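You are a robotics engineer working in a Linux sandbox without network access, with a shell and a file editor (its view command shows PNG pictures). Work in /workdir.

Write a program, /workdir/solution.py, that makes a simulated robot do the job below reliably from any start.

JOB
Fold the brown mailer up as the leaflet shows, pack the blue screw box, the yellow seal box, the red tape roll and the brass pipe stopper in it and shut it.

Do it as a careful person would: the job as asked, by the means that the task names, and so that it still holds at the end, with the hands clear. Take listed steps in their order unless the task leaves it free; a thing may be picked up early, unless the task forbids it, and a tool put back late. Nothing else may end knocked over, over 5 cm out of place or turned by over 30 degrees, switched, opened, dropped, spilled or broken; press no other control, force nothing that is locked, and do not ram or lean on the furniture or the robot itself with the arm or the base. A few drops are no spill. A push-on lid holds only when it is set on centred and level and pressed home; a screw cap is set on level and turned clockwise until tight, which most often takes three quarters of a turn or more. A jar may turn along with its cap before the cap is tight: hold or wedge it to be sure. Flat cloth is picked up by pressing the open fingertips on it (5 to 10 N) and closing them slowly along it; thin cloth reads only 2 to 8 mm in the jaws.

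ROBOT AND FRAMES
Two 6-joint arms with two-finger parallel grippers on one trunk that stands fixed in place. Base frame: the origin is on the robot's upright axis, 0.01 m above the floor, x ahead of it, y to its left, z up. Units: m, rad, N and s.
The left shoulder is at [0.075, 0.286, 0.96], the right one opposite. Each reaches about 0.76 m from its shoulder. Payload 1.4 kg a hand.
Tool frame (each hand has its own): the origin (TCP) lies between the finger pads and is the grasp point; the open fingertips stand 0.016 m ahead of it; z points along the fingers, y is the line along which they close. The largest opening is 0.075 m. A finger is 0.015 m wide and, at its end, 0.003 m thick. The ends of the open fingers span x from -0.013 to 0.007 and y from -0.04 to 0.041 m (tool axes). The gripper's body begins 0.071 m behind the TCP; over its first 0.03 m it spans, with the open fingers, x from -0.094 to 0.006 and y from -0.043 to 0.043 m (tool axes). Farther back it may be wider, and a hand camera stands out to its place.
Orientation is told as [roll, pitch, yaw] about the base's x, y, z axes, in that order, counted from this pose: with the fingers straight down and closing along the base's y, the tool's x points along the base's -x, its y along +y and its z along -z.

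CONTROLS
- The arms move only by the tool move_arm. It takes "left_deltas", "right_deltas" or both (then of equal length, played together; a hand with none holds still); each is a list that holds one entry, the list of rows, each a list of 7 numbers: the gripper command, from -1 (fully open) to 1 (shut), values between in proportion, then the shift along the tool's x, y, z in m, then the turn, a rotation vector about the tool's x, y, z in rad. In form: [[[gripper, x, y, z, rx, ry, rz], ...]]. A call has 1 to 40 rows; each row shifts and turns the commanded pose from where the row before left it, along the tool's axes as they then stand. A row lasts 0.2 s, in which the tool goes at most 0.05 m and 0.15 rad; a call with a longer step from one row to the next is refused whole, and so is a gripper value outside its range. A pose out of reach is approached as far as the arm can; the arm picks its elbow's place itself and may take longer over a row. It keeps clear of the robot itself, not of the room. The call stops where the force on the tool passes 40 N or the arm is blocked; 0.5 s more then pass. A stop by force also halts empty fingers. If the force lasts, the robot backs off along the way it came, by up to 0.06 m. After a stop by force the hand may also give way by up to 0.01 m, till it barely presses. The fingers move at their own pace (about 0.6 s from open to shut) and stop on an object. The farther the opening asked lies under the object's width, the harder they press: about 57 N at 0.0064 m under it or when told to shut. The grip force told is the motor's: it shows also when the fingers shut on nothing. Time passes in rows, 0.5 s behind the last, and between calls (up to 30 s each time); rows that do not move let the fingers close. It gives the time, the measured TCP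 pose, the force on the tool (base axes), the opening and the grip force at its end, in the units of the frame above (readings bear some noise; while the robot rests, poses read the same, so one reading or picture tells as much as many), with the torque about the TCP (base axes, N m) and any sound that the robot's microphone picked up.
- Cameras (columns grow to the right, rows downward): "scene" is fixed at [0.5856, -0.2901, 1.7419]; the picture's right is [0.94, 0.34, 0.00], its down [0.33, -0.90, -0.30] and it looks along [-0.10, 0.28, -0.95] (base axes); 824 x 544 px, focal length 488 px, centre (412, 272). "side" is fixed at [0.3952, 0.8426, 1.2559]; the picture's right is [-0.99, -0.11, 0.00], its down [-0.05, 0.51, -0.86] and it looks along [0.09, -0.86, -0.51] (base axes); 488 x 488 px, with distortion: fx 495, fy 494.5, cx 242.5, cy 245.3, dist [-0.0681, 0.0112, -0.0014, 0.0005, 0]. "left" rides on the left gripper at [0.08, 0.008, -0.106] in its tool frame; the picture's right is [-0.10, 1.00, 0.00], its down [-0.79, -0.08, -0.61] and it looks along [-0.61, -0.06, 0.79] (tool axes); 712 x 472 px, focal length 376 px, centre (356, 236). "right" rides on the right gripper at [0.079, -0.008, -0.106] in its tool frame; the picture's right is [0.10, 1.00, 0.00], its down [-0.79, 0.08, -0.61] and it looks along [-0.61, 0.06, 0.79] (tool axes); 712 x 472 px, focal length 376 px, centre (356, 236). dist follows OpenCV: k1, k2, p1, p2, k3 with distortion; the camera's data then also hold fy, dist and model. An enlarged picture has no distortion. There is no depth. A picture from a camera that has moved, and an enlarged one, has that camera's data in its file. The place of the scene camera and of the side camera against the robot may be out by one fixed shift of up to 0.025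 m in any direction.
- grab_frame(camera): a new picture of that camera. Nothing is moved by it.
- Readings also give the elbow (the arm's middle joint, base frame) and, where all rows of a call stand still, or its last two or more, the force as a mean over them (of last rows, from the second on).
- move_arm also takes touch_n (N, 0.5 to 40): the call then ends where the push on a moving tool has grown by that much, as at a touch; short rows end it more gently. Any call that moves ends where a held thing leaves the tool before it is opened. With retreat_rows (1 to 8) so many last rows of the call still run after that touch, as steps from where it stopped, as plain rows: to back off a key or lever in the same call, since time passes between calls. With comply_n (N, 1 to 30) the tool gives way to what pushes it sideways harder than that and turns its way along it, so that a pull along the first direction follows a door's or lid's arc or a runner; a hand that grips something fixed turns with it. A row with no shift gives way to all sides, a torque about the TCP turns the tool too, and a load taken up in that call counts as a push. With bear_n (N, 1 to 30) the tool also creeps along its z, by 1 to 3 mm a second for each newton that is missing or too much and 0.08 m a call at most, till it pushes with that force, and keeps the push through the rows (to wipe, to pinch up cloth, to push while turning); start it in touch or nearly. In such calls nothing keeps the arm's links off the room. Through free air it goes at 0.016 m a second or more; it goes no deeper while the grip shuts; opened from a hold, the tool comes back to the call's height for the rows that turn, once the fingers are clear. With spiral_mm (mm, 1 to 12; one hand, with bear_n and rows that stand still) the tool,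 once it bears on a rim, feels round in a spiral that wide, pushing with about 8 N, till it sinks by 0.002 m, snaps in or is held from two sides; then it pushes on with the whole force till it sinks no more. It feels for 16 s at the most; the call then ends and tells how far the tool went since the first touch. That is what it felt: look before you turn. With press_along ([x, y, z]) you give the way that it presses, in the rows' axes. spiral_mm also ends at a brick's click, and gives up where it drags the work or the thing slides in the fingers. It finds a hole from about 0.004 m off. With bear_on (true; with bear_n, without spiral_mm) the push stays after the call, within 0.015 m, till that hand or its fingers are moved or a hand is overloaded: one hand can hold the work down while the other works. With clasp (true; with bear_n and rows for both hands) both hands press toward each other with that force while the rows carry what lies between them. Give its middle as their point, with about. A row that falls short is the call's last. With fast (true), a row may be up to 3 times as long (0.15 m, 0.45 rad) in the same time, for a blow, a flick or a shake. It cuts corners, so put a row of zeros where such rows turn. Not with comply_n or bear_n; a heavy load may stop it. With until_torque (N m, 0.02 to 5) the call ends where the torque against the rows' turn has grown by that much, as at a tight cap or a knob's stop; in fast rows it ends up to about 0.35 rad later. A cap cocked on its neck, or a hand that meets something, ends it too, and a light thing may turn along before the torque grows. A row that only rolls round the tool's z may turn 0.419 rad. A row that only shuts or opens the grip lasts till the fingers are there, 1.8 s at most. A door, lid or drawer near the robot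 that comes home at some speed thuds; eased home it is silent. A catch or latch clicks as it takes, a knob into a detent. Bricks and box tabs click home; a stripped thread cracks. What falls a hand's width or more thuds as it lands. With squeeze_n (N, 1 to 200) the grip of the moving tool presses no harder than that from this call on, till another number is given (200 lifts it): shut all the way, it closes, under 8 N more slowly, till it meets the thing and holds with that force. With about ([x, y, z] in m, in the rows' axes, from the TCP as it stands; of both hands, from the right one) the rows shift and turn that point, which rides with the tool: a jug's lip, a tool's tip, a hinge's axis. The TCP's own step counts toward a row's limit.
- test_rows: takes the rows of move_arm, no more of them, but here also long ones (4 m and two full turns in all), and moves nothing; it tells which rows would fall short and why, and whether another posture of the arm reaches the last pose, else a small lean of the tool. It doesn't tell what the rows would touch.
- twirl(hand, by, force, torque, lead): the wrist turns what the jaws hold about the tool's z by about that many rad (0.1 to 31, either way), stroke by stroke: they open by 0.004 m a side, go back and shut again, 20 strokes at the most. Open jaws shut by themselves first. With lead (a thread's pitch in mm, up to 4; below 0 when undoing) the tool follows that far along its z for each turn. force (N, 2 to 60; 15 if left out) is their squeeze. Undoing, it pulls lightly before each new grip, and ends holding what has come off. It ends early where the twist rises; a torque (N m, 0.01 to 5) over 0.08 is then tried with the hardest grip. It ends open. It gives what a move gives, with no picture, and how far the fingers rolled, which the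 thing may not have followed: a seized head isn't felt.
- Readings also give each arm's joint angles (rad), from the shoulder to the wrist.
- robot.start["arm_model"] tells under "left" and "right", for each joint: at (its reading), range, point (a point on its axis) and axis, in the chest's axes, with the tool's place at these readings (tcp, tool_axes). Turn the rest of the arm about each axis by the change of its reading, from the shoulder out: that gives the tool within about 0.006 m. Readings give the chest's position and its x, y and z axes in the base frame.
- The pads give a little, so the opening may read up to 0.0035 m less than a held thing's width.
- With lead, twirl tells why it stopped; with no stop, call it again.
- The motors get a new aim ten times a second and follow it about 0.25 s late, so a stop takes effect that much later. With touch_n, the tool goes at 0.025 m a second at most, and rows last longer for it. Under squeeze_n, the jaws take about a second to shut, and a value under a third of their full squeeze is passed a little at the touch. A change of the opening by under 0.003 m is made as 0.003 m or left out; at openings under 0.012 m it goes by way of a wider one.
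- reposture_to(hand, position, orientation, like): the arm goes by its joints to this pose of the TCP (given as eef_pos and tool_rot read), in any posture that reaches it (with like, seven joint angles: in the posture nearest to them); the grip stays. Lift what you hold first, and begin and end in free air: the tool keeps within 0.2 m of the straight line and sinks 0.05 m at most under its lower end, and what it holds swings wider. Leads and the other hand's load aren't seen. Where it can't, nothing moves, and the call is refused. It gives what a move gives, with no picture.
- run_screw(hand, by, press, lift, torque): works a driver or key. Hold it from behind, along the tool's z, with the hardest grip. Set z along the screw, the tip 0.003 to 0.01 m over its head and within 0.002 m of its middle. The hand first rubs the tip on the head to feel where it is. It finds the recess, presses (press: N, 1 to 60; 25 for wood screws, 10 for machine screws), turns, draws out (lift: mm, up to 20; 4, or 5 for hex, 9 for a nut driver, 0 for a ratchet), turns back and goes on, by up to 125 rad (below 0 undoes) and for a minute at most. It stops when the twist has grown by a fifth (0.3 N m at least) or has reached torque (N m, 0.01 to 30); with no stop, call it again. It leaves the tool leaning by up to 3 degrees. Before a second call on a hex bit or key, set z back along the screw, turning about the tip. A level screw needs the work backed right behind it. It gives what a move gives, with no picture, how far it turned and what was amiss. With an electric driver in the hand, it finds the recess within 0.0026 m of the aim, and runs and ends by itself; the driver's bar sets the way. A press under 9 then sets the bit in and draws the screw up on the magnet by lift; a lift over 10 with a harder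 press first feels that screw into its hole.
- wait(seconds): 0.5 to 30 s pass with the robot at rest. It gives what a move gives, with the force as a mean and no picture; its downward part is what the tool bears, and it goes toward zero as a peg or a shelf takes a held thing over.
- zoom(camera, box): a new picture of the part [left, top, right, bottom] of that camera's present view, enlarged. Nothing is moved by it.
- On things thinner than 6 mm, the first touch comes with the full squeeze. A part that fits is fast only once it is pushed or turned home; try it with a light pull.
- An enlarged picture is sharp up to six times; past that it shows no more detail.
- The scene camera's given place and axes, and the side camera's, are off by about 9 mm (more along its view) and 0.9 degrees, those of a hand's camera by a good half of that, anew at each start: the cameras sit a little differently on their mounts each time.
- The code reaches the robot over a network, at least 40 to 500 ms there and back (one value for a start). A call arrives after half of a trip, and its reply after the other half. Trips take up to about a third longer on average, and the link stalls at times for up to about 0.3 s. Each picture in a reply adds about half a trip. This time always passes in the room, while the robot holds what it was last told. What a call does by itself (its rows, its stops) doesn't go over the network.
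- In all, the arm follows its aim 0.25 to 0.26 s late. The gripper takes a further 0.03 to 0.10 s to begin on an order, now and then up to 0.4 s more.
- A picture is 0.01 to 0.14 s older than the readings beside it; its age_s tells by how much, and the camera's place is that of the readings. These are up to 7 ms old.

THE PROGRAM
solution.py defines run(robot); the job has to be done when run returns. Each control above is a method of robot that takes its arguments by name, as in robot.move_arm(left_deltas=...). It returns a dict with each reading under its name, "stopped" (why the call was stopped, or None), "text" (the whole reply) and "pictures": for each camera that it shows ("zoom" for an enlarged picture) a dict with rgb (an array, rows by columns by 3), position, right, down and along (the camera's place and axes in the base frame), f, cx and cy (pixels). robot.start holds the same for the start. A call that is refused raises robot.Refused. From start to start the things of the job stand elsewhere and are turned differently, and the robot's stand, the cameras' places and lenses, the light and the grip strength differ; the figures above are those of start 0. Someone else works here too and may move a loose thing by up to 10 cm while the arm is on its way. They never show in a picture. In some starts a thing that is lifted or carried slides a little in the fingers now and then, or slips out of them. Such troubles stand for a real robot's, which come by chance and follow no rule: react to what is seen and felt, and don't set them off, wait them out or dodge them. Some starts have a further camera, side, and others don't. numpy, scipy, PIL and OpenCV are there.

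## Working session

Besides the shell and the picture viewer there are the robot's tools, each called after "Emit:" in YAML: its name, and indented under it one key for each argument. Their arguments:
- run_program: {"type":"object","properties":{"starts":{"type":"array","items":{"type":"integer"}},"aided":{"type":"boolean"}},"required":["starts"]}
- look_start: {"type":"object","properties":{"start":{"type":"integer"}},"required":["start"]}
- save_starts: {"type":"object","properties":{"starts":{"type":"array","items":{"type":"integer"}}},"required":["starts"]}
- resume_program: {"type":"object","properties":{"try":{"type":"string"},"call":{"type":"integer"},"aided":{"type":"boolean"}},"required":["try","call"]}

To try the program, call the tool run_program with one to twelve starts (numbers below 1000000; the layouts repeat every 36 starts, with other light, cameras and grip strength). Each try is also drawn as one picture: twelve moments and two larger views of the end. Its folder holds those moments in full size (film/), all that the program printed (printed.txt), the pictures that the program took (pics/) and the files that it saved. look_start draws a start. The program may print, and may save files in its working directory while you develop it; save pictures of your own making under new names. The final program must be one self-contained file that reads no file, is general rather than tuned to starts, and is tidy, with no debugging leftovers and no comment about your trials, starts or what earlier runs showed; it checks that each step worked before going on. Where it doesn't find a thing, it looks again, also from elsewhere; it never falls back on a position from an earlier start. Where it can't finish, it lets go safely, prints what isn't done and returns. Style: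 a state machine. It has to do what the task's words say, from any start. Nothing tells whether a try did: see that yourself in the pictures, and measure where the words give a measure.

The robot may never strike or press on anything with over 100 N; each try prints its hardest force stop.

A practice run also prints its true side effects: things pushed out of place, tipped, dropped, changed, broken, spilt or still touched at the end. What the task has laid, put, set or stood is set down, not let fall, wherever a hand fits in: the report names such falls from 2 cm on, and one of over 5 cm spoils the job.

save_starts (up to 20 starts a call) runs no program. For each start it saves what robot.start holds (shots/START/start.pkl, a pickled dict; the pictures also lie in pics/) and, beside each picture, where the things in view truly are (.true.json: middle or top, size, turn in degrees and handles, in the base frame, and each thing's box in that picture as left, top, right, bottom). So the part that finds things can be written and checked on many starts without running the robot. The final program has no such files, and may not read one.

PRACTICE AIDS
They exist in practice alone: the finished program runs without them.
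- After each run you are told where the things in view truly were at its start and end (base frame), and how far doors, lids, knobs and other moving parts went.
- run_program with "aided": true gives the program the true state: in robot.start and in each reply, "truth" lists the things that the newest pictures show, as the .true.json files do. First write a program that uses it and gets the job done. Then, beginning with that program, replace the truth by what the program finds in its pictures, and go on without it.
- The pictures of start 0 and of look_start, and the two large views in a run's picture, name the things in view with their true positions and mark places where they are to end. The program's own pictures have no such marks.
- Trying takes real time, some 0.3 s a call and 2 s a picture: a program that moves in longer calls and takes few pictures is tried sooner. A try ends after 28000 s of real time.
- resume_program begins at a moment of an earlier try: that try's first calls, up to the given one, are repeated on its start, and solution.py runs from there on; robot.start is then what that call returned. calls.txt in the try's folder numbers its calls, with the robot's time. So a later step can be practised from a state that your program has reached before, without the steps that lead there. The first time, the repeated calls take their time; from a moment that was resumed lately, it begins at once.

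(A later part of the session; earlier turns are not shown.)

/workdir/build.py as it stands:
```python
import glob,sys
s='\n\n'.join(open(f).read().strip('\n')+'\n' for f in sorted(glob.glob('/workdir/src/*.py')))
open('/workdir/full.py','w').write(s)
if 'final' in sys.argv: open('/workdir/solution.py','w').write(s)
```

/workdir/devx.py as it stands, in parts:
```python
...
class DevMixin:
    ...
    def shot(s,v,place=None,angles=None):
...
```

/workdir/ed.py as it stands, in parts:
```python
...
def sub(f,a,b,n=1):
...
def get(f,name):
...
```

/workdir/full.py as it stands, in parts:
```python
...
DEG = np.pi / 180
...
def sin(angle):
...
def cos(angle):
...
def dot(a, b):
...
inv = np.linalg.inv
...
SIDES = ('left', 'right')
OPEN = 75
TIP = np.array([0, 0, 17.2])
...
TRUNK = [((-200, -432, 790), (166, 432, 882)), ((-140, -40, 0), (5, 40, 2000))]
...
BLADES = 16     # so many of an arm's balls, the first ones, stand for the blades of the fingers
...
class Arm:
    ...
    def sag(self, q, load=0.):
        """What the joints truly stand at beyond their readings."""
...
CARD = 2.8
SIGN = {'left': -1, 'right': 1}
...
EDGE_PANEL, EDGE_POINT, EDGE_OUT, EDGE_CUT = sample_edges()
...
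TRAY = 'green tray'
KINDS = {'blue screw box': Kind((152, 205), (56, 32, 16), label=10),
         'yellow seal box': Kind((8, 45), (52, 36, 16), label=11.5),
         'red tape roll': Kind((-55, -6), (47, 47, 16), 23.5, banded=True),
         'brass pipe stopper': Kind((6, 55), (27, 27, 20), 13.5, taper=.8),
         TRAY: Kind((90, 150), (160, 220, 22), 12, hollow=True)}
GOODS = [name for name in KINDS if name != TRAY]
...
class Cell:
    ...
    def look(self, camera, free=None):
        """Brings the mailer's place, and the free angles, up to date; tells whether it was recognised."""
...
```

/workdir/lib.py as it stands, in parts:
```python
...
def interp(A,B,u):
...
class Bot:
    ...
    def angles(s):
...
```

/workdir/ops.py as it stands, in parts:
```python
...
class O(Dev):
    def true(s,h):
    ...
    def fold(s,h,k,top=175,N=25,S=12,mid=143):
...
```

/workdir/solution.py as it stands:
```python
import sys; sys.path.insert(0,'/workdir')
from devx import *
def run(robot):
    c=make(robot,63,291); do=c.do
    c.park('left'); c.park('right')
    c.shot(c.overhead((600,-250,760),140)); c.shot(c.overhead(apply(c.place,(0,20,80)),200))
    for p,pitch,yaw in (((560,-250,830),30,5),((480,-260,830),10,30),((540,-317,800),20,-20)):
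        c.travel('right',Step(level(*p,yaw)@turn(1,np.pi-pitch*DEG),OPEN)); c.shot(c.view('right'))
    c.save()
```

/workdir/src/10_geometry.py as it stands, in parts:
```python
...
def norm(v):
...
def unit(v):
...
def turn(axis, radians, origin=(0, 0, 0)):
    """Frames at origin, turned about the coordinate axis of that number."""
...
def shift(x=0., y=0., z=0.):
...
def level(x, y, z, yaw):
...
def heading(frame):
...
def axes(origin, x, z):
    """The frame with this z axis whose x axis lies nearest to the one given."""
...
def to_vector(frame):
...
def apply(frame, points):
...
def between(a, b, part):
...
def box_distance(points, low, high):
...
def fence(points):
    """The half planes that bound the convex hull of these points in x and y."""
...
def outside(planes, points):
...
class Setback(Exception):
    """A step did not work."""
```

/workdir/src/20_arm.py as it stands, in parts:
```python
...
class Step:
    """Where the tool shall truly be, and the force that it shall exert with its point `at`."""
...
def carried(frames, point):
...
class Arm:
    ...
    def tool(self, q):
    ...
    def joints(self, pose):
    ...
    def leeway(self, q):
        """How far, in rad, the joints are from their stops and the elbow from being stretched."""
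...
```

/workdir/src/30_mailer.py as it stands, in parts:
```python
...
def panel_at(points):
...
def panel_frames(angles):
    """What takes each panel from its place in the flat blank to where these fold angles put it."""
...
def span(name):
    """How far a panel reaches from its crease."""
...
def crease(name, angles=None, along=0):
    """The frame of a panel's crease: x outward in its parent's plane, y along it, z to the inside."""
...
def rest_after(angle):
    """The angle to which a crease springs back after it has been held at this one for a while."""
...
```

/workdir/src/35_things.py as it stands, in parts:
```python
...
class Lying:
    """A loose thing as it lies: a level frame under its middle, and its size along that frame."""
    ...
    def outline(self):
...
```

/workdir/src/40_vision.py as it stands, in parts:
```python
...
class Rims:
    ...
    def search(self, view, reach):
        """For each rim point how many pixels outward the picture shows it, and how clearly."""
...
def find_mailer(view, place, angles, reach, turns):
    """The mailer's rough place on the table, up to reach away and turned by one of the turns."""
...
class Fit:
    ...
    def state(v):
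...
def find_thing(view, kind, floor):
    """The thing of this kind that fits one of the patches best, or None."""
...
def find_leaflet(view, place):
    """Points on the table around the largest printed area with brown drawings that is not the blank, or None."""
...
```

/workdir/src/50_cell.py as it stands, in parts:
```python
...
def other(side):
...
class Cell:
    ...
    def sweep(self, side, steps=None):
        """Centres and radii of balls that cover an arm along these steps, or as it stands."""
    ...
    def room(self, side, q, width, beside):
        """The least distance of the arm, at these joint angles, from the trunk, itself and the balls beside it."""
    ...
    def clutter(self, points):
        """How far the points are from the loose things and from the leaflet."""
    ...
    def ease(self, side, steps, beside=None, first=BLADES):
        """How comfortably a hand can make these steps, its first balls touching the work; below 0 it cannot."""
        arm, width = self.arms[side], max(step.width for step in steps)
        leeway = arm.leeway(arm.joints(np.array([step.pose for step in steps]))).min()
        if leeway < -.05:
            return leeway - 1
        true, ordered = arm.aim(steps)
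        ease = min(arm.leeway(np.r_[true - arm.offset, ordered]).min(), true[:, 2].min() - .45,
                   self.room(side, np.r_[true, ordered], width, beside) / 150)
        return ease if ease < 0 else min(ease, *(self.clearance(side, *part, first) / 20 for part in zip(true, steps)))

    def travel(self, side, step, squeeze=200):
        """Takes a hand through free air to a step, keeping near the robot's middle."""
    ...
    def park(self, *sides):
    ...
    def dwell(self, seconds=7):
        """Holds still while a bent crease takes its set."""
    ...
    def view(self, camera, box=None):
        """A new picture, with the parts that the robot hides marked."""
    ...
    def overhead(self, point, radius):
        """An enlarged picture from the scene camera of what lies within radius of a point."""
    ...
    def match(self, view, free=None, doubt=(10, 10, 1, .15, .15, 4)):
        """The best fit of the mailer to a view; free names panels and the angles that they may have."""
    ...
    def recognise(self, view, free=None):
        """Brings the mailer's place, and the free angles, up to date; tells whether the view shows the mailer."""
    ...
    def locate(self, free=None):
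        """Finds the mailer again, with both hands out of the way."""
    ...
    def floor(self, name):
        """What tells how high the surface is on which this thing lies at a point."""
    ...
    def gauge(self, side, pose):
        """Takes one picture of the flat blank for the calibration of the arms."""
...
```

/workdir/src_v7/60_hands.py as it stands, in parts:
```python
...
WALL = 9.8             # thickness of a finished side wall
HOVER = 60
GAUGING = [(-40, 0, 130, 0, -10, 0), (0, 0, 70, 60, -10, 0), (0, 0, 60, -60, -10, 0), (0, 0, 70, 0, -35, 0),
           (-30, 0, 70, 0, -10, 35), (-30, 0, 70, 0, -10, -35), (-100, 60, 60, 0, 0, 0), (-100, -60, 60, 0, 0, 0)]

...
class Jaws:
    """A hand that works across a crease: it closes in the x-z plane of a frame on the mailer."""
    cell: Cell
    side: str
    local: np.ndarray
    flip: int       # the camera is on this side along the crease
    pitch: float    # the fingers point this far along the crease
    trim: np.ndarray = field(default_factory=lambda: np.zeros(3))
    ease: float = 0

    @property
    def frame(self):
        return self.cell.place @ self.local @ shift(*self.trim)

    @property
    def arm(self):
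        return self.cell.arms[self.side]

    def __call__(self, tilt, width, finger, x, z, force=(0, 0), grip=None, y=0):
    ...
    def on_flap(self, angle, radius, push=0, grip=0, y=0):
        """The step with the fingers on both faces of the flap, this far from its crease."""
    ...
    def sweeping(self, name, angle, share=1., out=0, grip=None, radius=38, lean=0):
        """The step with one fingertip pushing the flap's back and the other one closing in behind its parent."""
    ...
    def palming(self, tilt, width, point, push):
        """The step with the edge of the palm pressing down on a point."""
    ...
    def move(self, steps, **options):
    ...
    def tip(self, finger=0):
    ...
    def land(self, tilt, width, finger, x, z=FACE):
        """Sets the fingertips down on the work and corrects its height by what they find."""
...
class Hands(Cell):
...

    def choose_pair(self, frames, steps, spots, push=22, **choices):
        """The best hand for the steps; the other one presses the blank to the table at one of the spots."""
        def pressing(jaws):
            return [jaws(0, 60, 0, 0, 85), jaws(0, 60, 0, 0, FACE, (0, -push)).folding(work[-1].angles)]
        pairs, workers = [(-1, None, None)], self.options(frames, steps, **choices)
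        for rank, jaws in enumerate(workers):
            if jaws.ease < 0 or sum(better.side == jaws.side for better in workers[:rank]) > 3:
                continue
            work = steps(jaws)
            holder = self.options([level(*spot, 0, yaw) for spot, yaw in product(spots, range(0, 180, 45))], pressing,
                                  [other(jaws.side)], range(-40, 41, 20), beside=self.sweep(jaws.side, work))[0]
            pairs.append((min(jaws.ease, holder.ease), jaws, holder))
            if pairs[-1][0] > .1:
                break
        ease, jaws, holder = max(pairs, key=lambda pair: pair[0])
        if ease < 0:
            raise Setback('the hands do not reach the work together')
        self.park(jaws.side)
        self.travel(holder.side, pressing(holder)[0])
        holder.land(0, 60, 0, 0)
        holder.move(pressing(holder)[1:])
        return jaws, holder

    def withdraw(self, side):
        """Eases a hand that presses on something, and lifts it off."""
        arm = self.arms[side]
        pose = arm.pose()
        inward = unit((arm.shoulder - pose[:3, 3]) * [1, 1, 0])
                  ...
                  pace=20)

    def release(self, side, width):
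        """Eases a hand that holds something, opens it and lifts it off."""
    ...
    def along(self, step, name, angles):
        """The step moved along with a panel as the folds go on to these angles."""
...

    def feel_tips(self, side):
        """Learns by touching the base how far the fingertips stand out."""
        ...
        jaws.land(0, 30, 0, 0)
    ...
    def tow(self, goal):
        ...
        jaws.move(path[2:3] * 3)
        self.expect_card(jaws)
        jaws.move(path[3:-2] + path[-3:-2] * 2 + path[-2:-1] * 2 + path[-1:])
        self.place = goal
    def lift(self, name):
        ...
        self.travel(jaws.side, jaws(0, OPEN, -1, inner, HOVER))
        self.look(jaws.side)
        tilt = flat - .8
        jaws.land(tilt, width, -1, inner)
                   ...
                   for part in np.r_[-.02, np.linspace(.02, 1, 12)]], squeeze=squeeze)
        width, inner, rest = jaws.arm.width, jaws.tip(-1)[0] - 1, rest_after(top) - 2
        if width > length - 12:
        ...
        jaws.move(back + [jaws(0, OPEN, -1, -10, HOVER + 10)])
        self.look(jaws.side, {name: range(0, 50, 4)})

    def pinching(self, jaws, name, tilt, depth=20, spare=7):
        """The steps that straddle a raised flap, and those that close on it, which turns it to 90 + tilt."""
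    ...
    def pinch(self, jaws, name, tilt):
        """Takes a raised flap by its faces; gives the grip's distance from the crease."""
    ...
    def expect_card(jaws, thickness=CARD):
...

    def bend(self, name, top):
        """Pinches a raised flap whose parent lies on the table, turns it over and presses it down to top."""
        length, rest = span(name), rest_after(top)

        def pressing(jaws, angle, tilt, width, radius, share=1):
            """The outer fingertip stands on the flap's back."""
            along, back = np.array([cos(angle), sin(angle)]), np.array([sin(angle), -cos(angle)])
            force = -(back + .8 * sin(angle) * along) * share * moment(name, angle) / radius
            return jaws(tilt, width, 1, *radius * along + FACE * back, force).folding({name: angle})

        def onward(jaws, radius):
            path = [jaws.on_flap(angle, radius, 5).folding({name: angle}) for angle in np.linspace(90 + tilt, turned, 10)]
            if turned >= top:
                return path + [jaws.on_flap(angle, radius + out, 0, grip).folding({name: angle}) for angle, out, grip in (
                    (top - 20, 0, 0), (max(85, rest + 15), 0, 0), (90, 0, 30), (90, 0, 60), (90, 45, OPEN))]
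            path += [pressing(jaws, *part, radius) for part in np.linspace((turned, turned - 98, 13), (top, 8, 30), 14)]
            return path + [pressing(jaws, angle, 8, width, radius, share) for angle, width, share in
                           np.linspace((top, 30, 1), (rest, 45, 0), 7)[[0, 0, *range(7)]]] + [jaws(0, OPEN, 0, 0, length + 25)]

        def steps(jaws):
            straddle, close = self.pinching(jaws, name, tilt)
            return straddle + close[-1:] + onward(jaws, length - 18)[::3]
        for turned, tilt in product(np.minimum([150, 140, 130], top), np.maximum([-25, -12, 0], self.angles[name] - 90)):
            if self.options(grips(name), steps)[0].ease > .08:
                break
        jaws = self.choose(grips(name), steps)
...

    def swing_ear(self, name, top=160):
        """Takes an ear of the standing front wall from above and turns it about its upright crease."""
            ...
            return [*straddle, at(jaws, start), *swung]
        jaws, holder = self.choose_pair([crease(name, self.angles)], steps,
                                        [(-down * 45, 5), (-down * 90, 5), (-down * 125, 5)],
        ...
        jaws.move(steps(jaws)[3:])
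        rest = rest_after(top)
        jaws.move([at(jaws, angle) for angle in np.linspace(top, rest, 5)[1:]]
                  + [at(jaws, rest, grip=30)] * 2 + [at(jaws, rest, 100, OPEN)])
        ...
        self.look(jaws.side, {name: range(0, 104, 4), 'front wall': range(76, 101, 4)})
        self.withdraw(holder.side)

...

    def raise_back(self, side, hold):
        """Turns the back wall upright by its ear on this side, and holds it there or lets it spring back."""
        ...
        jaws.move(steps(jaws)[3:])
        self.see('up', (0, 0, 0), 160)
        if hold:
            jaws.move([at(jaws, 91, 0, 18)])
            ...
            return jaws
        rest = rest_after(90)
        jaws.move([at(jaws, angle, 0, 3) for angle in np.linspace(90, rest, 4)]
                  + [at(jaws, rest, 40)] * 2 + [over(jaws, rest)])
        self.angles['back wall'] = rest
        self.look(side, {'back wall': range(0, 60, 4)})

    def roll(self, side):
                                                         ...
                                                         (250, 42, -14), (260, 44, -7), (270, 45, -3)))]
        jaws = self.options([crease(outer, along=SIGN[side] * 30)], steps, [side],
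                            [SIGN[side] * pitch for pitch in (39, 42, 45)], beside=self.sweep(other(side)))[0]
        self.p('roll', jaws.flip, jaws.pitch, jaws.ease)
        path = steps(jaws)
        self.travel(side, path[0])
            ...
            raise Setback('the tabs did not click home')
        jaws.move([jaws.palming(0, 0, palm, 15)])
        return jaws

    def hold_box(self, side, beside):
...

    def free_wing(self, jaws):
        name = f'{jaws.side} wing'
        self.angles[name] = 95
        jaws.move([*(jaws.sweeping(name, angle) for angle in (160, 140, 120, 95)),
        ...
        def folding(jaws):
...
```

```bash
cd /workdir && python3 - <<'E'
from ed import *
sub('50',"""        ease = min(arm.leeway(np.r_[true - arm.offset, ordered]).min(), true[:, 2].min() - .45,
                   self.room(side, np.r_[true, ordered], width, beside) / 150)
""","""        ease = min(arm.leeway(np.r_[true, ordered]).min(), self.room(side, np.r_[true, ordered], width, beside) / 150)
""")
G=lambda n:get('src_v7/60_hands.py',n)
jaws=G('Jaws').replace("    ease: float = 0\n","    ease: float = 0\n    holder: 'Jaws' = None   # the other hand, if it holds the work\n")
open('src/60_hands.py','w').write('''# ---------------------------------------------------------------- choosing hands and places

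FACE = CARD / 2 + .1    # of the card above its middle
HOVER = 60
TIGHT, EASY = .06, .13  # of a hand's ease
GAUGING = [(-40, 0, 130, 0, -10, 0), (0, 0, 70, 60, -10, 0), (0, 0, 60, -60, -10, 0), (0, 0, 70, 0, -35, 0),
           (-30, 0, 70, 0, -10, 35), (-30, 0, 70, 0, -10, -35), (-100, 60, 60, 0, 0, 0), (-100, -60, 60, 0, 0, 0)]


'''+jaws+'''

def free_places(start, wish, gap, turns=(0,), fits=lambda place: True):
    """Places about the wished one, the nearest first, to which a thing can be drawn with its gap above 0."""
    offsets = np.array(list(product(range(-260, 201, 20), range(-320, 321, 20), turns)))
    need, given = min(0, gap(start)) - 1, [np.full(3, np.inf)]
    for x, y, yaw in offsets[np.argsort(norm(offsets * (1, 1, 4)), kind='stable')]:
        place, away = shift(x, y) @ wish @ turn(2, yaw * DEG), np.array([x, y, 4 * yaw])
        if (norm(given - away).min() > .3 * norm(away) and fits(place) and gap(place) >= need
                and all(gap(between(start, place, part)) >= need - 8 for part in np.linspace(.15, .85, 6))):
            given.append(away)
            yield place


def grips(name):
    """Where along its crease a flap can be taken: the front wall has a notch in its middle."""
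    return [crease(name, along=along) for along in ((-35, 35) if name == 'front wall' else (0,))]


class Hands(Cell):
    """Chooses the hands for a piece of work, and brings the mailer to where they reach it."""

    station = None      # x, y and heading about which the present work is best reached

    def options(self, frames, steps, sides=SIDES, pitches=range(-40, 41, 10), flips=(1, -1), beside=None, first=BLADES):
        """The hands and their bearings, beginning with those that make the steps most comfortably."""
        rated = []
        for side, local, flip, pitch in product(sides, frames, flips, pitches):
            jaws = Jaws(self, side, local, flip, pitch)
            jaws.ease = self.ease(side, steps(jaws), beside, first)
            rated.append(jaws)
        return sorted(rated, key=lambda jaws: abs(jaws.pitch - np.mean(pitches)) / 600 * (jaws.ease > EASY)
                      - min(jaws.ease, .2) - jaws.ease / 100 - (jaws.ease > EASY))

    def within_reach(self, plan):
        """The hand that plan chooses; before that, the mailer is moved if the hand would be cramped."""
        jaws = plan()
        for _ in range(2):
            if jaws.ease < TIGHT and self.bring(lambda: plan().ease, max(0, jaws.ease) + .02):
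                jaws = plan()
        if jaws.ease < 0:
            raise Setback('the hands do not reach the work')
        return jaws

    def choose(self, frames, steps, **choices):
        """The best hand for steps that it makes alone; the other one goes out of its way."""
        jaws = self.within_reach(lambda: self.options(frames, steps, **choices)[0])
        self.park(other(jaws.side))
        return jaws

    def choose_pair(self, frames, steps, spots, **choices):
        """The best hand for the steps; the other one presses the blank to the table at one of the spots."""
        def pressing(jaws):
            return [jaws(0, 60, 0, 0, 85), jaws(0, 60, 0, 0, FACE, (0, -22))]

        def plan():
            workers = self.options(frames, steps, **choices)
            workers = [jaws for rank, jaws in enumerate(workers)
                       if sum(better.side == jaws.side for better in workers[:rank]) < 3]
            for jaws in workers:
                if jaws.ease >= 0:
                    jaws.holder = self.options([level(*spot, 0, yaw) for spot, yaw in product(spots, range(0, 180, 45))],
                                               pressing, [other(jaws.side)], range(-40, 41, 20),
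                                               beside=self.sweep(jaws.side, steps(jaws)))[0]
                    jaws.ease = min(jaws.ease, jaws.holder.ease)
                if jaws.ease > EASY:
                    return jaws
            return max(workers, key=lambda jaws: jaws.ease)
        jaws = self.within_reach(plan)
        self.park(jaws.side)
        self.travel(jaws.holder.side, pressing(jaws.holder)[0])
        jaws.holder.land(0, 60, 0, 0)
        jaws.holder.move(pressing(jaws.holder)[1:])
        return jaws

'''+'\n'.join(map(G,('withdraw','release','expect_card','along')))+'''
    def survey(self, count):
        """Finds the flat blank, and calibrates the arms and the cameras on so many pictures of it by each hand."""
        def from_above():
            self.park(*SIDES)
            self.place = find_mailer(self.view('scene'), self.place, {}, 300, range(-180, 180, 5))
            fit = self.match(self.overhead(apply(self.place, (0, 60, 0)), 280), doubt=(30, 30, 30, 1, 1, 10))
            if fit.share < .6:
                raise Setback('the blank is not to be seen')
            return fit.place

        def taken(side):
            return sum(shot[0] == side for shot in self.shots)
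        self.shots = []
        seen = from_above()
        self.place = level(*seen[:3, 3], heading(seen))
        for side, arm in self.arms.items():
            for x, y, z, yaw, pitch, roll in GAUGING:
                away = (self.place[:3, 3] - arm.shoulder) * [1, 1, 0]
                pose = (level(*self.place[:3, 3], heading(axes(X, away, Z)))
                        @ turn(1, pitch * DEG, (x + np.clip(norm(away), 320, 455) - norm(away), y, z))
                        @ turn(0, roll * DEG) @ turn(2, yaw * DEG) @ turn(1, np.pi))
                if taken(side) < count and self.ease(side, [Step(pose, OPEN)]) > .1:
                    self.gauge(side, pose)
            self.park(side)
        place, self.height = self.place, self.place[2, 3]
        moved = norm(to_vector(inv(seen) @ from_above())[[0, 1, 5]])
        self.p('survey', [taken(side) for side in SIDES], fm(moved), fm(to_vector(place)[[0,1,2,5]],0), *[fm(np.std([to_vector(inv(a.tool(s[1]+a.sag(s[1])))@place@s[2]@inv(a.mount)) for s in self.shots if s[0]==a.side]+[np.zeros(6)],0)[:3],1)+' |' for a in self.arms.values()])
        if moved > 4 or min(map(taken, SIDES)) < count * .6:
            raise Setback('the blank was moved, or the hands saw too little of it')
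        self.place, self.scene_error = place, place @ inv(seen) @ self.scene_error

    def map_table(self):
        """Finds the tray and the leaflet; the table is known to be there between them and the blank."""
        self.search(TRAY)
        points = [apply(self.place, EDGE_POINT), *(thing.outline() for thing in self.things.values())]
        leaflet = find_leaflet(self.view('scene'), self.place)
        if leaflet is not None:
            self.leaflet = fence(leaflet)
            points.append(leaflet)
        self.table = fence(np.concatenate(points))

'''+G('feel_tips')+'''
    def rims(self):
        """Points all over the mailer as it is folded now, in its own frame."""
        return carried(panel_frames(self.angles)[EDGE_PANEL[::4]], EDGE_POINT[::4])

    def bring(self, rate=lambda: 1, least=0):
        """Moves the mailer to the free place nearest to its station that rates well; tells whether there is one."""
        def gap(place):
            points = apply(place, rims)
            return min(self.clutter(points).min() - 20, box_distance(points, *TRUNK[0]).min() - 15,
                       OVERHANG - outside(self.table, points[EDGE_PANEL[::4] == 0]).max())
        rims, start, best = self.rims(), self.place, (least, None)
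        x, y, yaw = self.station
        for self.place in islice(free_places(start, level(x, y, self.height, yaw), gap, range(-42, 43, 6)), 100):
            best = max(best, (rate(), self.place), key=lambda rated: rated[0])
            if best[0] > EASY:
                break
        self.place, goal = start, best[1]
        self.p('bring', fm(to_vector(start)[[0,1,5]],0), '->', goal is not None and fm(to_vector(goal)[[0,1,5]],0), fm(best[0],2))
        for _ in range(4):
            if goal is None or norm(to_vector(inv(goal) @ self.place)[[0, 1, 5]] / (12, 12, 4)) < 1:
                break
            (self.tow if self.angles.get('front wall', 0) > 70 else self.slide)(goal)
            self.locate()
        return goal is not None

    def slide(self, goal):
        """Drags the blank over the table with a fingertip of each hand, as far toward the goal as they reach."""
        def dragging(jaws):
            first = jaws(0, 10, 0, 0, FACE)
            places = [between(self.place, goal, part) for part in np.linspace(0, 1, 5)]
            track = [apply(place, jaws.local[:3, 3]) for place in places]
            return [first.back(70, 10)] + [
                replace(first.moved(shift(*point - track[0])), force=5 * unit(point - last) - 14 * Z, place=place)
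                for last, point, place in zip(track[:1] + track, track, places)]
        frames = panel_frames(self.angles)
        spots = [spot for spot in np.array([(130, 0), (-130, 0), (60, 0), (-60, 0), (50, -90), (-50, -90),
                                            (40, 90), (-40, 90), (60, 175), (-60, 175)])
                 if frames[panel_at(spot)][2, 2] > .999 and outside(self.table, apply(goal, (*spot, 0))) < 0]
        for share in (1, .6, .6, .6):
            goal = between(self.place, goal, share)
            able = [[jaws for spot in spots
                     for jaws in self.options([level(*spot, 0, 90 - heading(self.place) - 30 * SIGN[side])], dragging,
                                              [side], (-40, -20, 0, 20), [1])[:1] if jaws.ease > TIGHT] for side in SIDES]
            pairs = [(min(norm(left.local[:2, 3] - right.local[:2, 3]) / 1000, left.ease,
                          self.ease('right', dragging(right), self.sweep('left', dragging(left)))), left, right)
                     for left, right in product(*able)]
            ease, *hands = max(pairs, key=lambda pair: pair[0], default=[0])
            if ease > .1:
                break
        else:
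            raise Setback('the hands cannot drag the blank')
        self.p('slide', share, fm(ease,2), *[(jaws.local[:2, 3], jaws.pitch) for jaws in hands])
        self.park('right')
        for jaws in hands:
            self.travel(jaws.side, dragging(jaws)[0])
            jaws.land(0, 10, 0, 0)
        paths = {jaws.side: dragging(jaws)[1:] for jaws in hands}
        ends = {side: apply(path[-1].pose, TIP) for side, path in paths.items()}
        for _ in range(3):      # the soft arms lag behind by what friction holds them back
            self.move(paths, pace=10)
            lags = {side: (ends[side] - apply(arm.pose(), TIP)) * [1, 1, 0] for side, arm in self.arms.items()}
            paths = {side: [path[-1].moved(shift(*lags[side]))] for side, path in paths.items()}
            self.p(' lag', *[fm(l[:2],0) for l in lags.values()])
            if max(map(norm, lags.values())) < 4 or min(self.ease(*path) for path in paths.items()) < .01:
                break
        self.place = goal
        for side in SIDES:
            self.withdraw(side)

    def towing(self, frames, start, goal, grip, mailer):
        """The best hand, and its steps, to draw a thing from start to goal by a wall: angle, height and opening."""
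        def steps(jaws):
            over, beside, held = (jaws.on_flap(angle, radius + more, 0, width)
                                  for more, width in ((55, opening), (0, opening), (0, 0)))
            return [replace(step.moved(place @ inv(start)), place=place if mailer else None) for step, place in
                    zip([over, beside, *[held] * 6, beside, over], [start, start, *places, goal, goal])]
        angle, radius, opening = grip
        places = [between(start, goal, part) for part in np.linspace(0, 1, 6)]
        jaws = self.options(frames, steps)[0]
        return jaws, steps(jaws)

    def draw(self, jaws, path, squeeze=200):
        self.park(other(jaws.side))
        self.travel(jaws.side, path[0])
        jaws.move(path[1:2] + path[2:3] * 4, squeeze=squeeze)
        self.expect_card(jaws)
        jaws.move(path[3:-2] + path[-3:-2] * 2 + path[-2:-1] * 2 + path[-1:], squeeze=squeeze)

    def tow(self, goal):
        """Draws the mailer by its standing front wall, as far toward the goal as one hand reaches."""
        for share in (1, .6, .6):
            goal = between(self.place, goal, share)
            jaws, path = self.towing(grips('front wall'), self.place, goal, (self.angles['front wall'], 40, 44), True)
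            if jaws.ease > .02:
                self.p('tow', share, jaws.side, jaws.pitch, fm(jaws.ease,2))
                self.draw(jaws, path)
                self.place = goal
                return
        raise Setback('no hand can draw the mailer')
''')
sub('60',"HOVER = 60\n","HOVER = 60\nOVERHANG = 50           # how far a corner of the base may stand out beyond what is known to be table\n")

lift=G('lift').replace("self.look(jaws.side)\n","if not self.recognise(self.view(jaws.side)) or norm(jaws.tip(-1)[:2] - (inner, 0)) > 25:\n            raise Setback('the blank is not where it was')\n")
lift=lift.replace("""        width, inner, rest = jaws.arm.width""","""        self.dwell(4)
        width, inner, rest = jaws.arm.width""").replace("rest_after(top) - 2","rest_after(top) - 4").replace("self.look(jaws.side, {name: range(0, 50, 4)})","self.recognise(self.view(jaws.side), {name: range(0, 50, 4)})")
open('src/70_folding.py','w').write('''# ---------------------------------------------------------------- folding

WALL = 9.8      # thickness of a finished side wall


class Folder(Hands):
    """The ways in which one hand, or both, work the card."""

'''+lift+'\n'+G('pinching')+'\n'+G('pinch')+'''
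    def bend(self, name, top):
        """Pinches a raised flap whose parent lies on the table and turns it over, so that it springs back upright."""
        def onward(jaws, radius):
            return [jaws.on_flap(angle, radius, 5).folding({name: angle}) for angle in np.linspace(90 + tilt, top, 10)]

        def back(jaws, radius):
            return [jaws.on_flap(angle, radius + out, 0, grip).folding({name: angle}) for angle, out, grip in (
                (top - 20, 0, 0), (top - 40, 0, 0), (98, 0, 0), (90, 0, 30), (90, 0, 60), (90, 45, OPEN))]

        def steps(jaws):
            straddle, close = self.pinching(jaws, name, tilt)
            return straddle + onward(jaws, span(name) - 18)[::3] + back(jaws, span(name) - 18)[-1:]
        tilt = max(-25, self.angles[name] - 90)
        jaws = self.choose(grips(name), steps)
        radius = self.pinch(jaws, name, tilt)
        jaws.move(onward(jaws, radius), pace=8)
        self.dwell()
        self.see('bent')
        self.expect_card(jaws)
        jaws.move(back(jaws, radius), pace=8)
        self.angles[name] = 88
        self.recognise(self.view(jaws.side), {name: range(16, 112, 4)})

'''+G('swing_ear').replace("        self.look(jaws.side)\n","").replace("        rest = rest_after(top)\n","        self.dwell()\n        self.see('swung')\n        self.expect_card(jaws)\n        rest = 92\n").replace("self.look(jaws.side, {","self.recognise(self.view(jaws.side), {").replace("jaws, holder = self.choose_pair","jaws = self.choose_pair").replace("                                        ","                                ").replace("self.withdraw(holder.side)","self.withdraw(jaws.holder.side)")+'''
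    def raise_side(self, side):
        """Takes a side flap by its standing inner wall and creases its outer wall, while the other hand holds the box."""
        inner, outer = f'{side} inner wall', f'{side} outer wall'
        tilt = max(-25, self.angles[inner] - 90)

        def raised(jaws, angle, force):
            step = self.along(self.pinching(jaws, inner, tilt)[1][-1], inner,
                              {outer: angle, inner: 90 + tilt + (-80 - tilt) * angle / 90})
            return replace(step, force=jaws.frame[:3, :3] @ [-sin(angle), 0, cos(angle)] * force)

        def steps(jaws):
            return self.pinching(jaws, inner, tilt)[0] + [raised(jaws, angle, 1 + angle / 45) for angle in range(15, 91, 15)]
        jaws = self.beside_holder(grips(inner), steps, side)
        self.pinch(jaws, inner, tilt)
        jaws.move(steps(jaws)[2:], pace=8)
        self.see('raised', (0, 0, 0), 160)
        self.expect_card(jaws)
        last = raised(jaws, 45, 0)
        jaws.move([raised(jaws, 68, 2), last] + [replace(last, width=40)] * 2 + [last.back(45, OPEN)])
        self.angles.update({outer: 45, inner: 25})

'''+G('raise_back').replace("        rest = rest_after(90)\n","        self.dwell(3)\n        rest = rest_after(90) - 4\n").replace("        self.see('up', (0, 0, 0), 160)\n","        self.expect_card(jaws)\n").replace("        self.look(side, {'back wall': range(0, 60, 4)})\n","")
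+'\n'+G('roll').replace("""self.options([crease(outer, along=SIGN[side] * 30)], steps, [side],
                            [SIGN[side] * pitch for pitch in (39, 42, 45)], beside=self.sweep(other(side)))[0]
        self.p('roll', jaws.flip, jaws.pitch, jaws.ease)
""","""self.beside_holder([crease(outer, along=SIGN[side] * 30)], steps, side,
                                  pitches=[SIGN[side] * pitch for pitch in (39, 42, 45)])
""").replace("""        jaws.move([jaws.palming(0, 0, palm, 15)])
        return jaws
""","""        self.angles.update(dict.fromkeys([outer, top, inner, f'{side} front ear', f'{side} back ear', 'front wall'], 90))
""")+'''
    def hold_wall(self, side):
        """Takes the box by its finished wall on this side and holds it down."""
        def steps(jaws):
            return [jaws(0, WALL, 0, CARD / 2 - WALL / 2, z, (0, -push), grip)
                    for z, push, grip in ((95, 0, 50), (35, 0, 44), (35, 0, 0), (35, 15, 0))]
        jaws = self.choose([crease(f'{side} outer wall', along=SIGN[side] * 10)], steps, sides=[side],
                           pitches=[SIGN[side] * pitch for pitch in (33, 39, 45)])
        path = steps(jaws)
        self.travel(side, path[0])
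        jaws.move(path[1:2] + path[2:3] * 3 + path[3:])
        self.expect_card(jaws, WALL)

    def fold_wing(self, side, then=None):
        """Pushes a wing of the standing lid round and squeezes it against the lid, while the other hand holds the box.

        then chooses the other hand's bearing for what it has to do before this one lets go.
        """
        name, sign, first = f'{side} wing', SIGN[side], self.angles.get(f'{side} wing', 0)

        def steps(jaws):
            return [jaws.sweeping(name, first - 50, 0, 45), jaws.sweeping(name, first - 50, 0, 12),
                    *(jaws.sweeping(name, angle) for angle in np.linspace(first, 160, 17)),
                    *[jaws.sweeping(name, 170, grip=0)] * 3]

        def holding(jaws):
            return [jaws.on_flap(90, *part) for part in ((95, 0, 50), (40, 0, 44), (40, 0, 0), (40, 10, 0))]

        def plan():
            jaws = self.options([crease(name, self.angles, -sign * 22)], lambda jaws: steps(jaws)[::3], [side],
                                [-sign * pitch for pitch in (42, 48, 54)], [sign])[0]
            if jaws.ease >= 0 and then:
                jaws.ease = min(jaws.ease, then(side, self.sweep(side, steps(jaws)[-1:])).ease)
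            if jaws.ease >= 0:
                jaws.holder = self.options(grips('front wall'), holding, [other(side)], range(-30, 31, 10),
                                           beside=self.sweep(side, steps(jaws)))[0]
                jaws.ease = min(jaws.ease, jaws.holder.ease)
            return jaws
        jaws = self.within_reach(plan)
        self.park(side)
        path = holding(jaws.holder)
        self.travel(jaws.holder.side, path[0])
        jaws.holder.move(path[1:2] + path[2:3] * 3 + path[3:])
        self.expect_card(jaws.holder)
        self.place = self.place @ shift(y=-jaws.holder.tip()[0])
        self.travel(side, steps(jaws)[0])
        jaws.move(steps(jaws)[1:], pace=8, spin=4, squeeze=25)
        self.see('sweep', (sign * 50, 20, 90), 130)
        self.expect_card(jaws, 3 * CARD)
        self.angles[name] = 172
        self.dwell()
        return jaws

'''+G('free_wing').replace("self.angles[name] = 95","self.angles[name] = rest_after(self.angles[name])")+'''
    def tucking(self, jaws):
        first = self.angles.get('tuck', 0)
        return [jaws.sweeping('tuck', first - 45, 0, 25), jaws.sweeping('tuck', first - 45, 0, 8),
                *(jaws.sweeping('tuck', angle, radius=34, lean=np.interp(angle, (45, 100), (0, 30)), grip=grip)
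                  for angle, grip in np.linspace((first, 25 + first / 2), (112, 52), 13))]

    def lowering(self, jaws, held):
        def at(step, lid, push):
            return replace(self.along(step.folding({'tuck': 105}), 'lid', {'lid': lid}), force=-push * Z)
        deep = apply(inv(jaws.frame) @ held.pose, jaws.arm.tip + Y * jaws.flip * held.width / 2)[0] - 3
        return [*(at(held, lid, 3) for lid in np.linspace(0, 72, 9)),
                *(at(jaws(tilt, width, 1, deep, -FACE), lid, push) for tilt, width, lid, push in (
                    (-132, held.width + 6, 72, 4), (-145, 58, 72, 4), (-160, 72, 74, 4), (-168, 72, 80, 6),
                    (-175, 72, 87, 7), (-178, 72, 90, 9)))]

    def lid_hand(self, clamping, beside):
        """The best bearing of the hand that shuts the lid while the hand on that side clamps it."""
        return self.options([crease('tuck', self.angles, SIGN[clamping] * 25)],
                            lambda jaws: self.tucking(jaws)[::2] + self.lowering(jaws, self.tucking(jaws)[-1])[::2],
                            [other(clamping)], [-SIGN[clamping] * pitch for pitch in (28, 36, 44)], beside=beside)[0]

    def shut_lid(self, clamp):
        """While one hand clamps the lid, the other folds the tuck down on a wing; then it leads the lid down by that fold."""
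        jaws = self.lid_hand(clamp.side, self.sweep(clamp.side))
        self.p('tuck', jaws.flip, jaws.pitch, fm(jaws.ease,2))
        path = self.tucking(jaws)
        self.travel(jaws.side, path[0])
        jaws.move(path[1:], pace=8)
        jaws.move([replace(path[-1], width=0)], squeeze=16)
        self.see('V', (0, 20, 120), 130)
        held = Step(jaws.arm.pose(), jaws.arm.width - 2)
        jaws.move([replace(held, force=-5 * Z)])
        self.free_wing(clamp)
        path = self.lowering(jaws, held)
        for a, b in ((0, 7), (7, 12), (12, 15)):
            jaws.move(path[a:b], pace=15, spin=8)
            self.see('lower', (0, 0, 90), 130)
        self.dwell(10)
        self.angles.update({'lid': 90, 'tuck': 90})
        self.withdraw(jaws.side)
''')
sub('60','    def choose_pair(','''    def beside_holder(self, frames, steps, side, **choices):
        """The best bearing of a hand for steps that it makes while the other one holds the mailer."""
        jaws = self.options(frames, steps, [side], beside=self.sweep(other(side)), **choices)[0]
        self.p('beside', side, jaws.flip, jaws.pitch, fm(jaws.ease,2))
        if jaws.ease < 0:
            raise Setback('the hands do not reach the work together')
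        return jaws

    def choose_pair(''')
open('src/80_packing.py','w').write('''# ---------------------------------------------------------------- packing

STOWAGE = np.array([(-66, -46), (66, 51)])      # the part of the base that the wings and the tuck leave free
FAR = 565       # up to here from its shoulder, a hand takes a thing however it is turned
GENTLY = 15


class Packer(Folder):
    """Takes the goods from the tray into the box."""

    def extent(self, jaws, thing):
        """The size of a thing between these jaws, across them and upward."""
        return thing.size if thing.rounding else abs((inv(jaws.frame) @ thing.frame)[:3, :3]) @ thing.size

    def taking(self, jaws, thing):
        """The steps that look at a thing, straddle it and lift it."""
        width, low = min(OPEN, self.extent(jaws, thing)[0] + 22), max(2, thing.size[2] / 2 - 8)
        return [jaws(0, width, 0, 0, low + 10).back(70, OPEN), jaws(0, width, 0, 0, low + 25), jaws(0, width, 0, 0, low),
                jaws(0, width, 0, 0, low + 45), jaws(0, width, 0, 0, low + 45).back(50, width)]

    def setting(self, side, size, rounding, lean):
        """Where in the box a thing goes, as far in a back corner as there is room, and the steps that set it there."""
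        thing = Lying(shift(z=FACE), size, rounding)
        points = np.r_[thing.outline(), thing.outline() / 2, list(product((-size[0] / 2 - 6, size[0] / 2 + 6), (-10, 0, 10), [0]))]
        xs, ys = np.linspace(STOWAGE[0] + size[:2] / 2, STOWAGE[1] - size[:2] / 2, 21).T
        spots = np.array(list(product(xs, ys, [0])))
        gaps = np.min([packed.beside(spots[:, None] + points[::3]).min(1) for packed in self.packed.values()], 0, initial=8)
        x, y, _ = spots[np.argmax(100 * gaps + abs(spots[:, 0]) + 1.1 * spots[:, 1])]
        jaws = Jaws(self, side, shift(x, y, FACE), -1, np.interp(y, (-24, 33), (15, 45)))    # between front wall and lid
        tilt = np.sign(x) * np.interp(abs(x) + size[0] / 2, (48, 66), (0, 11))                # away from the side wall
        low = max(2, size[2] / 2 - 8) + dot(size[:2], abs(sin(np.array([tilt, jaws.pitch - lean])))) / 2 - 2
        return (thing.moved(shift(x, y)), abs(jaws.pitch - lean),
                [jaws(tilt, size[0] + 10, 0, 0, z, y=back) for z, back in ((105, -20), (80, 0), (low + 12, 0), (low, 0))])

    def picker(self, name):
        """The hand and bearing that take a thing and set it into the box most comfortably and most nearly level."""
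        thing, self.handled, rated = self.things[name], name, []
        for side, arm in self.arms.items():
            outward = heading(axes(X, thing.frame[:3, 3] - arm.shoulder, Z)) - heading(thing.frame)
            yaws = outward + np.arange(0, 360, 30) if thing.rounding else range(0, 360, 90)
            for jaws in self.options([inv(self.place) @ thing.frame @ turn(2, yaw * DEG) for yaw in yaws],
                                     lambda jaws: self.taking(jaws, thing), [side], (14, 22, 30, 38), [-1], first=ENDS)[:6]:
                askew = 0
                if jaws.ease >= 0:
                    _, askew, steps = self.setting(side, self.extent(jaws, thing), thing.rounding, jaws.pitch)
                    jaws.ease = min(jaws.ease, self.ease(side, steps), (24 - askew) / 50)
                rated.append((min(jaws.ease, EASY + .02) - askew / 1000, jaws))
        self.handled = None
        return max(rated, key=lambda pair: pair[0])[1]

    def with_tray_at(self, place):
        """The loose things as they lie once the tray has been drawn to this place."""
        tray = self.things[TRAY]
        return {name: thing.moved(place @ inv(tray.frame)) if tray.beside(thing.frame[:3, 3]) < 0 else thing
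                for name, thing in self.things.items()}

    def tray_hand(self, goal):
        """The best hand, and its steps, to draw the tray to the goal by its rim."""
        tray, things = self.things[TRAY], self.things
        frames = [tray.frame @ turn(2, k * np.pi / 2) @ shift(tray.size[k % 2] / 2 - 1.5, part * tray.size[1 - k % 2])
                  for k, part in product(range(4), (-.35, 0, .35))]
        frames = [inv(self.place) @ frame for frame in frames
                  if all(thing.beside(frame[:3, 3]) > 20 for thing in things.values() if thing is not tray)]
        self.things = {}
        jaws, path = self.towing(frames, tray.frame, goal, (90, 8, 24), False)
        self.things = things
        return jaws, path

    def draw_tray(self, goal):
        jaws, path = self.tray_hand(goal)
        self.p('tray', fm(self.things[TRAY].frame[:2,3],0), '->', fm(goal[:2,3],0), jaws.side, jaws.pitch, fm(jaws.ease,2))
        if jaws.ease < 0:
            raise Setback('no hand can draw the tray')
        self.draw(jaws, path, 25)
        self.things = self.with_tray_at(goal)
        if not self.search(TRAY) or norm(self.things[TRAY].frame[:2, 3] - goal[:2, 3]) > 20:
            raise Setback('the tray did not come along')

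    def fetch_tray(self):
        """Draws the tray near enough for the goods on it to be taken, and moves the box out of the way of that."""
        def gap(place):
            points = apply(place @ inv(tray.frame), tray.outline())
            return min(20 - outside(self.table, points).max(),
                       np.inf if self.leaflet is None else outside(self.leaflet, points).min() - 40)

        def near(place):
            return any(all(norm((self.with_tray_at(place)[name].frame[:3, 3] - arm.shoulder)[:2]) < FAR for name in goods)
                       for arm in self.arms.values())

        def rate():
            low = apply(self.place, self.rims())
            ease = min(tray.moved(between(tray.frame, goal, part) @ inv(tray.frame)).beside(low).min()
                       for part in np.linspace(0, 1, 5)) / 100 - .1
            self.things = self.with_tray_at(goal)
            for name in goods:
                ease = ease if ease < 0 else min(ease, self.picker(name).ease)
            self.things = things
            return ease if ease < 0 or near(tray.frame) else min(ease, self.tray_hand(goal)[0].ease)
        things, tray = self.things, self.things[TRAY]
        goods = [name for name in GOODS if name in things and tray.beside(things[name].frame[:3, 3]) < 0]
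        for goal in islice(free_places(tray.frame, tray.frame, gap, fits=near), 8):
            if rate() > TIGHT or self.bring(rate, TIGHT):
                if norm(goal[:2, 3] - tray.frame[:2, 3]) > 1:
                    self.draw_tray(goal)
                return
        raise Setback('there is no place for the tray within reach')

    def pack(self, name):
        """Takes a thing, after a last look at it by the hand's camera, and sets it down in the box."""
        def expect_thing():
            if abs(arm.width - size[0]) > 7:
                arm.load = 0
                raise Setback(f'the {name} is not between the fingers')
        jaws = self.within_reach(lambda: self.picker(name))
        side, arm, before = jaws.side, jaws.arm, self.things[name]
        self.park(other(side))
        self.travel(side, self.taking(jaws, before)[0])
        thing = self.spot(name, side)
        if thing is None or norm(thing.frame[:3, 3] - before.frame[:3, 3]) > 20:
            raise Setback(f'the {name} is not where it was')
        turned = 0 if thing.rounding else (heading(thing.frame) - heading(jaws.frame) + 45) % 90 - 45
        jaws.local = inv(self.place) @ level(*thing.frame[:3, 3], heading(jaws.frame) + turned)
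        size, path = self.extent(jaws, thing), self.taking(jaws, thing)
        jaws.move(path[1:3] + path[2:3])
        jaws.move([replace(path[2], width=0)], squeeze=GENTLY)
        self.p('grip', name, side, jaws.pitch, fm(size[:2],0), fm(arm.width), 'd', fm(thing.frame[:3, 3] - before.frame[:3, 3],0))
        expect_thing()
        jaws.move([replace(step, width=0) for step in path[3:]], squeeze=GENTLY)
        expect_thing()
        packed, _, path = self.setting(side, size, thing.rounding, jaws.pitch)
        arm.load = norm(size[:2]) / 2
        self.travel(side, replace(path[0], width=0), GENTLY)
        expect_thing()
        jaws.move([replace(step, width=0) for step in path[1:]], pace=10, squeeze=GENTLY)
        self.see('set', cam=side)
        expect_thing()
        arm.load = 0
        jaws.move(path[-1:] * 3 + path[::-1])
        self.packed[name] = packed
        del self.things[name]

    def spot(self, name, side):
        return find_thing(self.view(side), KINDS[name], self.floor(name))
''')
open('src/90_job.py','w').write('''# ---------------------------------------------------------------- the job

# x, y and heading of the mailer about which the arms reach each part of the work best
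FLAT_WORK, WALL_WORK, WING_WORK, LID_WORK = (390, 90, -47), (418, 105, -90), (400, 0, -90), (380, 20, -100)
TRIES = 4


class Job(Packer):
    """The states of the job: each one does what is still missing of its part and gives the next state."""

    home = None     # where the tray stood

    def find_blank(self):
        self.survey(3)
        self.map_table()
        return self.centre_blank

    def centre_blank(self):
        self.station = FLAT_WORK
        self.locate()
        self.bring()
        return self.calibrate_arms

    def calibrate_arms(self):
        self.survey(len(GAUGING))
        for side in SIDES:
            self.feel_tips(side)
        self.search(TRAY)
        return self.stand_front_wall

    def stand(self, name, least, top=None):
        """Raises a flap of the flat blank until it stays at the least angle or more."""
        for _ in range(5):
            if self.angles.get(name, 0) >= least:
                return
            self.locate()
            if self.angles.get(name, 0) < 17:
                self.lift(name)
            else:
                self.bend(name, top)
        raise Setback(f'the {name} does not stay up')

    def stand_front_wall(self):
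        self.stand('front wall', 84, 156)
        self.angles.update({f'{side} front ear': -14 for side in SIDES})      # the table has bent them back
        return self.stand_back_ears

    def stand_back_ears(self):
        for side in SIDES:
            self.stand(f'{side} back ear', 82, 150)
        return self.lift_inner_walls

    def lift_inner_walls(self):
        for side in SIDES:
            self.stand(f'{side} inner wall', 17)
        return self.crease_back_wall

    def crease_back_wall(self):
        self.locate()
        self.raise_back('left', False)
        self.locate({'back wall': range(0, 64, 4)})
        if self.angles['back wall'] < 35:
            raise Setback('the back wall does not stay up')
        return self.turn_front_ears

    def turn_front_ears(self):
        self.station = WALL_WORK
        self.bring()
        for name in (f'{side} front ear' for side in SIDES):
            if self.angles[name] < 85:
                self.locate()
                self.swing_ear(name)
            if self.angles[name] < 85:
                raise Setback(f'the {name} does not stay in')
        return self.lock_right_wall

    def lock_wall(self, side):
        if self.angles.get(f'{side} outer wall', 0) < 30:
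            self.raise_side(side)
        self.roll(side)
        self.release(other(side), 40)
        self.release(side, 30)

    def lock_right_wall(self):
        self.locate()
        self.bring()
        self.raise_back('left', True)
        self.lock_wall('right')
        return self.lock_left_wall

    def lock_left_wall(self):
        self.locate()
        self.bring()
        self.hold_wall('right')
        self.lock_wall('left')
        return self.bring_tray

    def bring_tray(self):
        self.locate()
        for name in (TRAY, *GOODS):
            self.search(name)
        if TRAY in self.things:
            self.home = self.things[TRAY].frame if self.home is None else self.home
            self.fetch_tray()
        return self.pack_goods

    def pack_goods(self):
        for name in GOODS:
            if name not in self.packed:
                self.locate()
                if not self.search(name):
                    raise Setback(f'the {name} is not to be seen')
                self.pack(name)
        return self.return_tray

    def return_tray(self):
        if self.home is not None and self.search(TRAY) and norm((self.things[TRAY].frame - self.home)[:2, 3]) > 15:
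            frame = self.things[TRAY].frame
            self.draw_tray(level(*self.home[:3, 3], heading(frame) + (heading(self.home) - heading(frame) + 90) % 180 - 90))
        return self.fold_right_wing

    def fold_right_wing(self):
        self.station = WING_WORK
        self.locate()
        self.free_wing(self.fold_wing('right'))
        self.release('left', 40)
        return self.shut_box

    def shut_box(self):
        self.station = LID_WORK
        self.locate()
        clamp = self.fold_wing('left', self.lid_hand)
        self.release('right', 40)
        self.shut_lid(clamp)
        self.locate({'lid': range(40, 96, 3)})
        if self.angles['lid'] < 86:
            raise Setback('the lid does not stay shut')

    def let_go(self):
        for side, arm in self.arms.items():
            if abs(arm.joints(arm.read) - PARKED).max() > .15:
                self.release(side, min(OPEN, max(40, arm.width + 10)))
        self.park(*SIDES)
''')
E
python3 build.py; grep -n "sweep\|w[0-9]" runs/073_start33/log.txt | head -12; grep -n "fold_wing" runs/06[78]_start33/log.txt | tail -4
```

```text
10:S0 c342 sweep llw172 tf50 @-4 6 -2 y1 t0
14: c346 shut_lid in -14.6 -5.3 32.7 out -39.5 -14.3 a-117.8 w53.2 F 8 0 -0
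15: c347 shut_lid in -14.4 -5.3 31.6 out -34.4 -4.3 a-119.1 w41.0 F 11 -0 -0
16:S1 c349 V llw172 l4 rlw103 tf115 @-1 6 2 y2 t4
17: c350 shut_lid in -14.9 -4.5 32.5 out -34.5 -3.2 a-118.7 w40.7 F 3 1 -1
18: c351 free_wing in 56.2 2.9 41.6 out 55.6 -16.2 a-90.6 w57.8 F -0 -1 1
20: c353 shut_lid in -82.8 -7.3 100.2 out -67.4 64.6 a-66.6 w38.8 F 1 1 0
21:S2 c354 lower llw103 l57 rlw103 tf113 @-0 9 -2 y2 t0
22: c355 shut_lid in -95.7 -7.8 141.1 out -91.1 69.1 a-86.3 w72.2 F 3 -1 -0
23:S3 c356 lower l68 rlw103 tf103 @3 -16 -2 y-2 t0
24: c357 shut_lid in -108.9 -10.1 147.4 out -107.7 75.7 a-89.0 w71.8 F 24 -9 4
25:S4 c358 lower l92 rlw103 tf88 @7 -20 -2 y-3 t0
runs/067_start33/log.txt:33: c322 fold_wing in -1.4 53.7 108.6 out 1.3 108.6 a1.6 w2.7 F 2 7 6
runs/067_start33/log.txt:35: c324 fold_wing in -39.6 139.5 105.4 out 32.5 103.9 a-1.2 w72.2 F -0 0 0
runs/068_start33/log.txt:4:== 316 fold_wing left
runs/068_start33/log.txt:11: c321 fold_wing in -30.9 2.9 10.7 out -31.0 4.2 a-91.2 w6.5 F 3 -1 1
```

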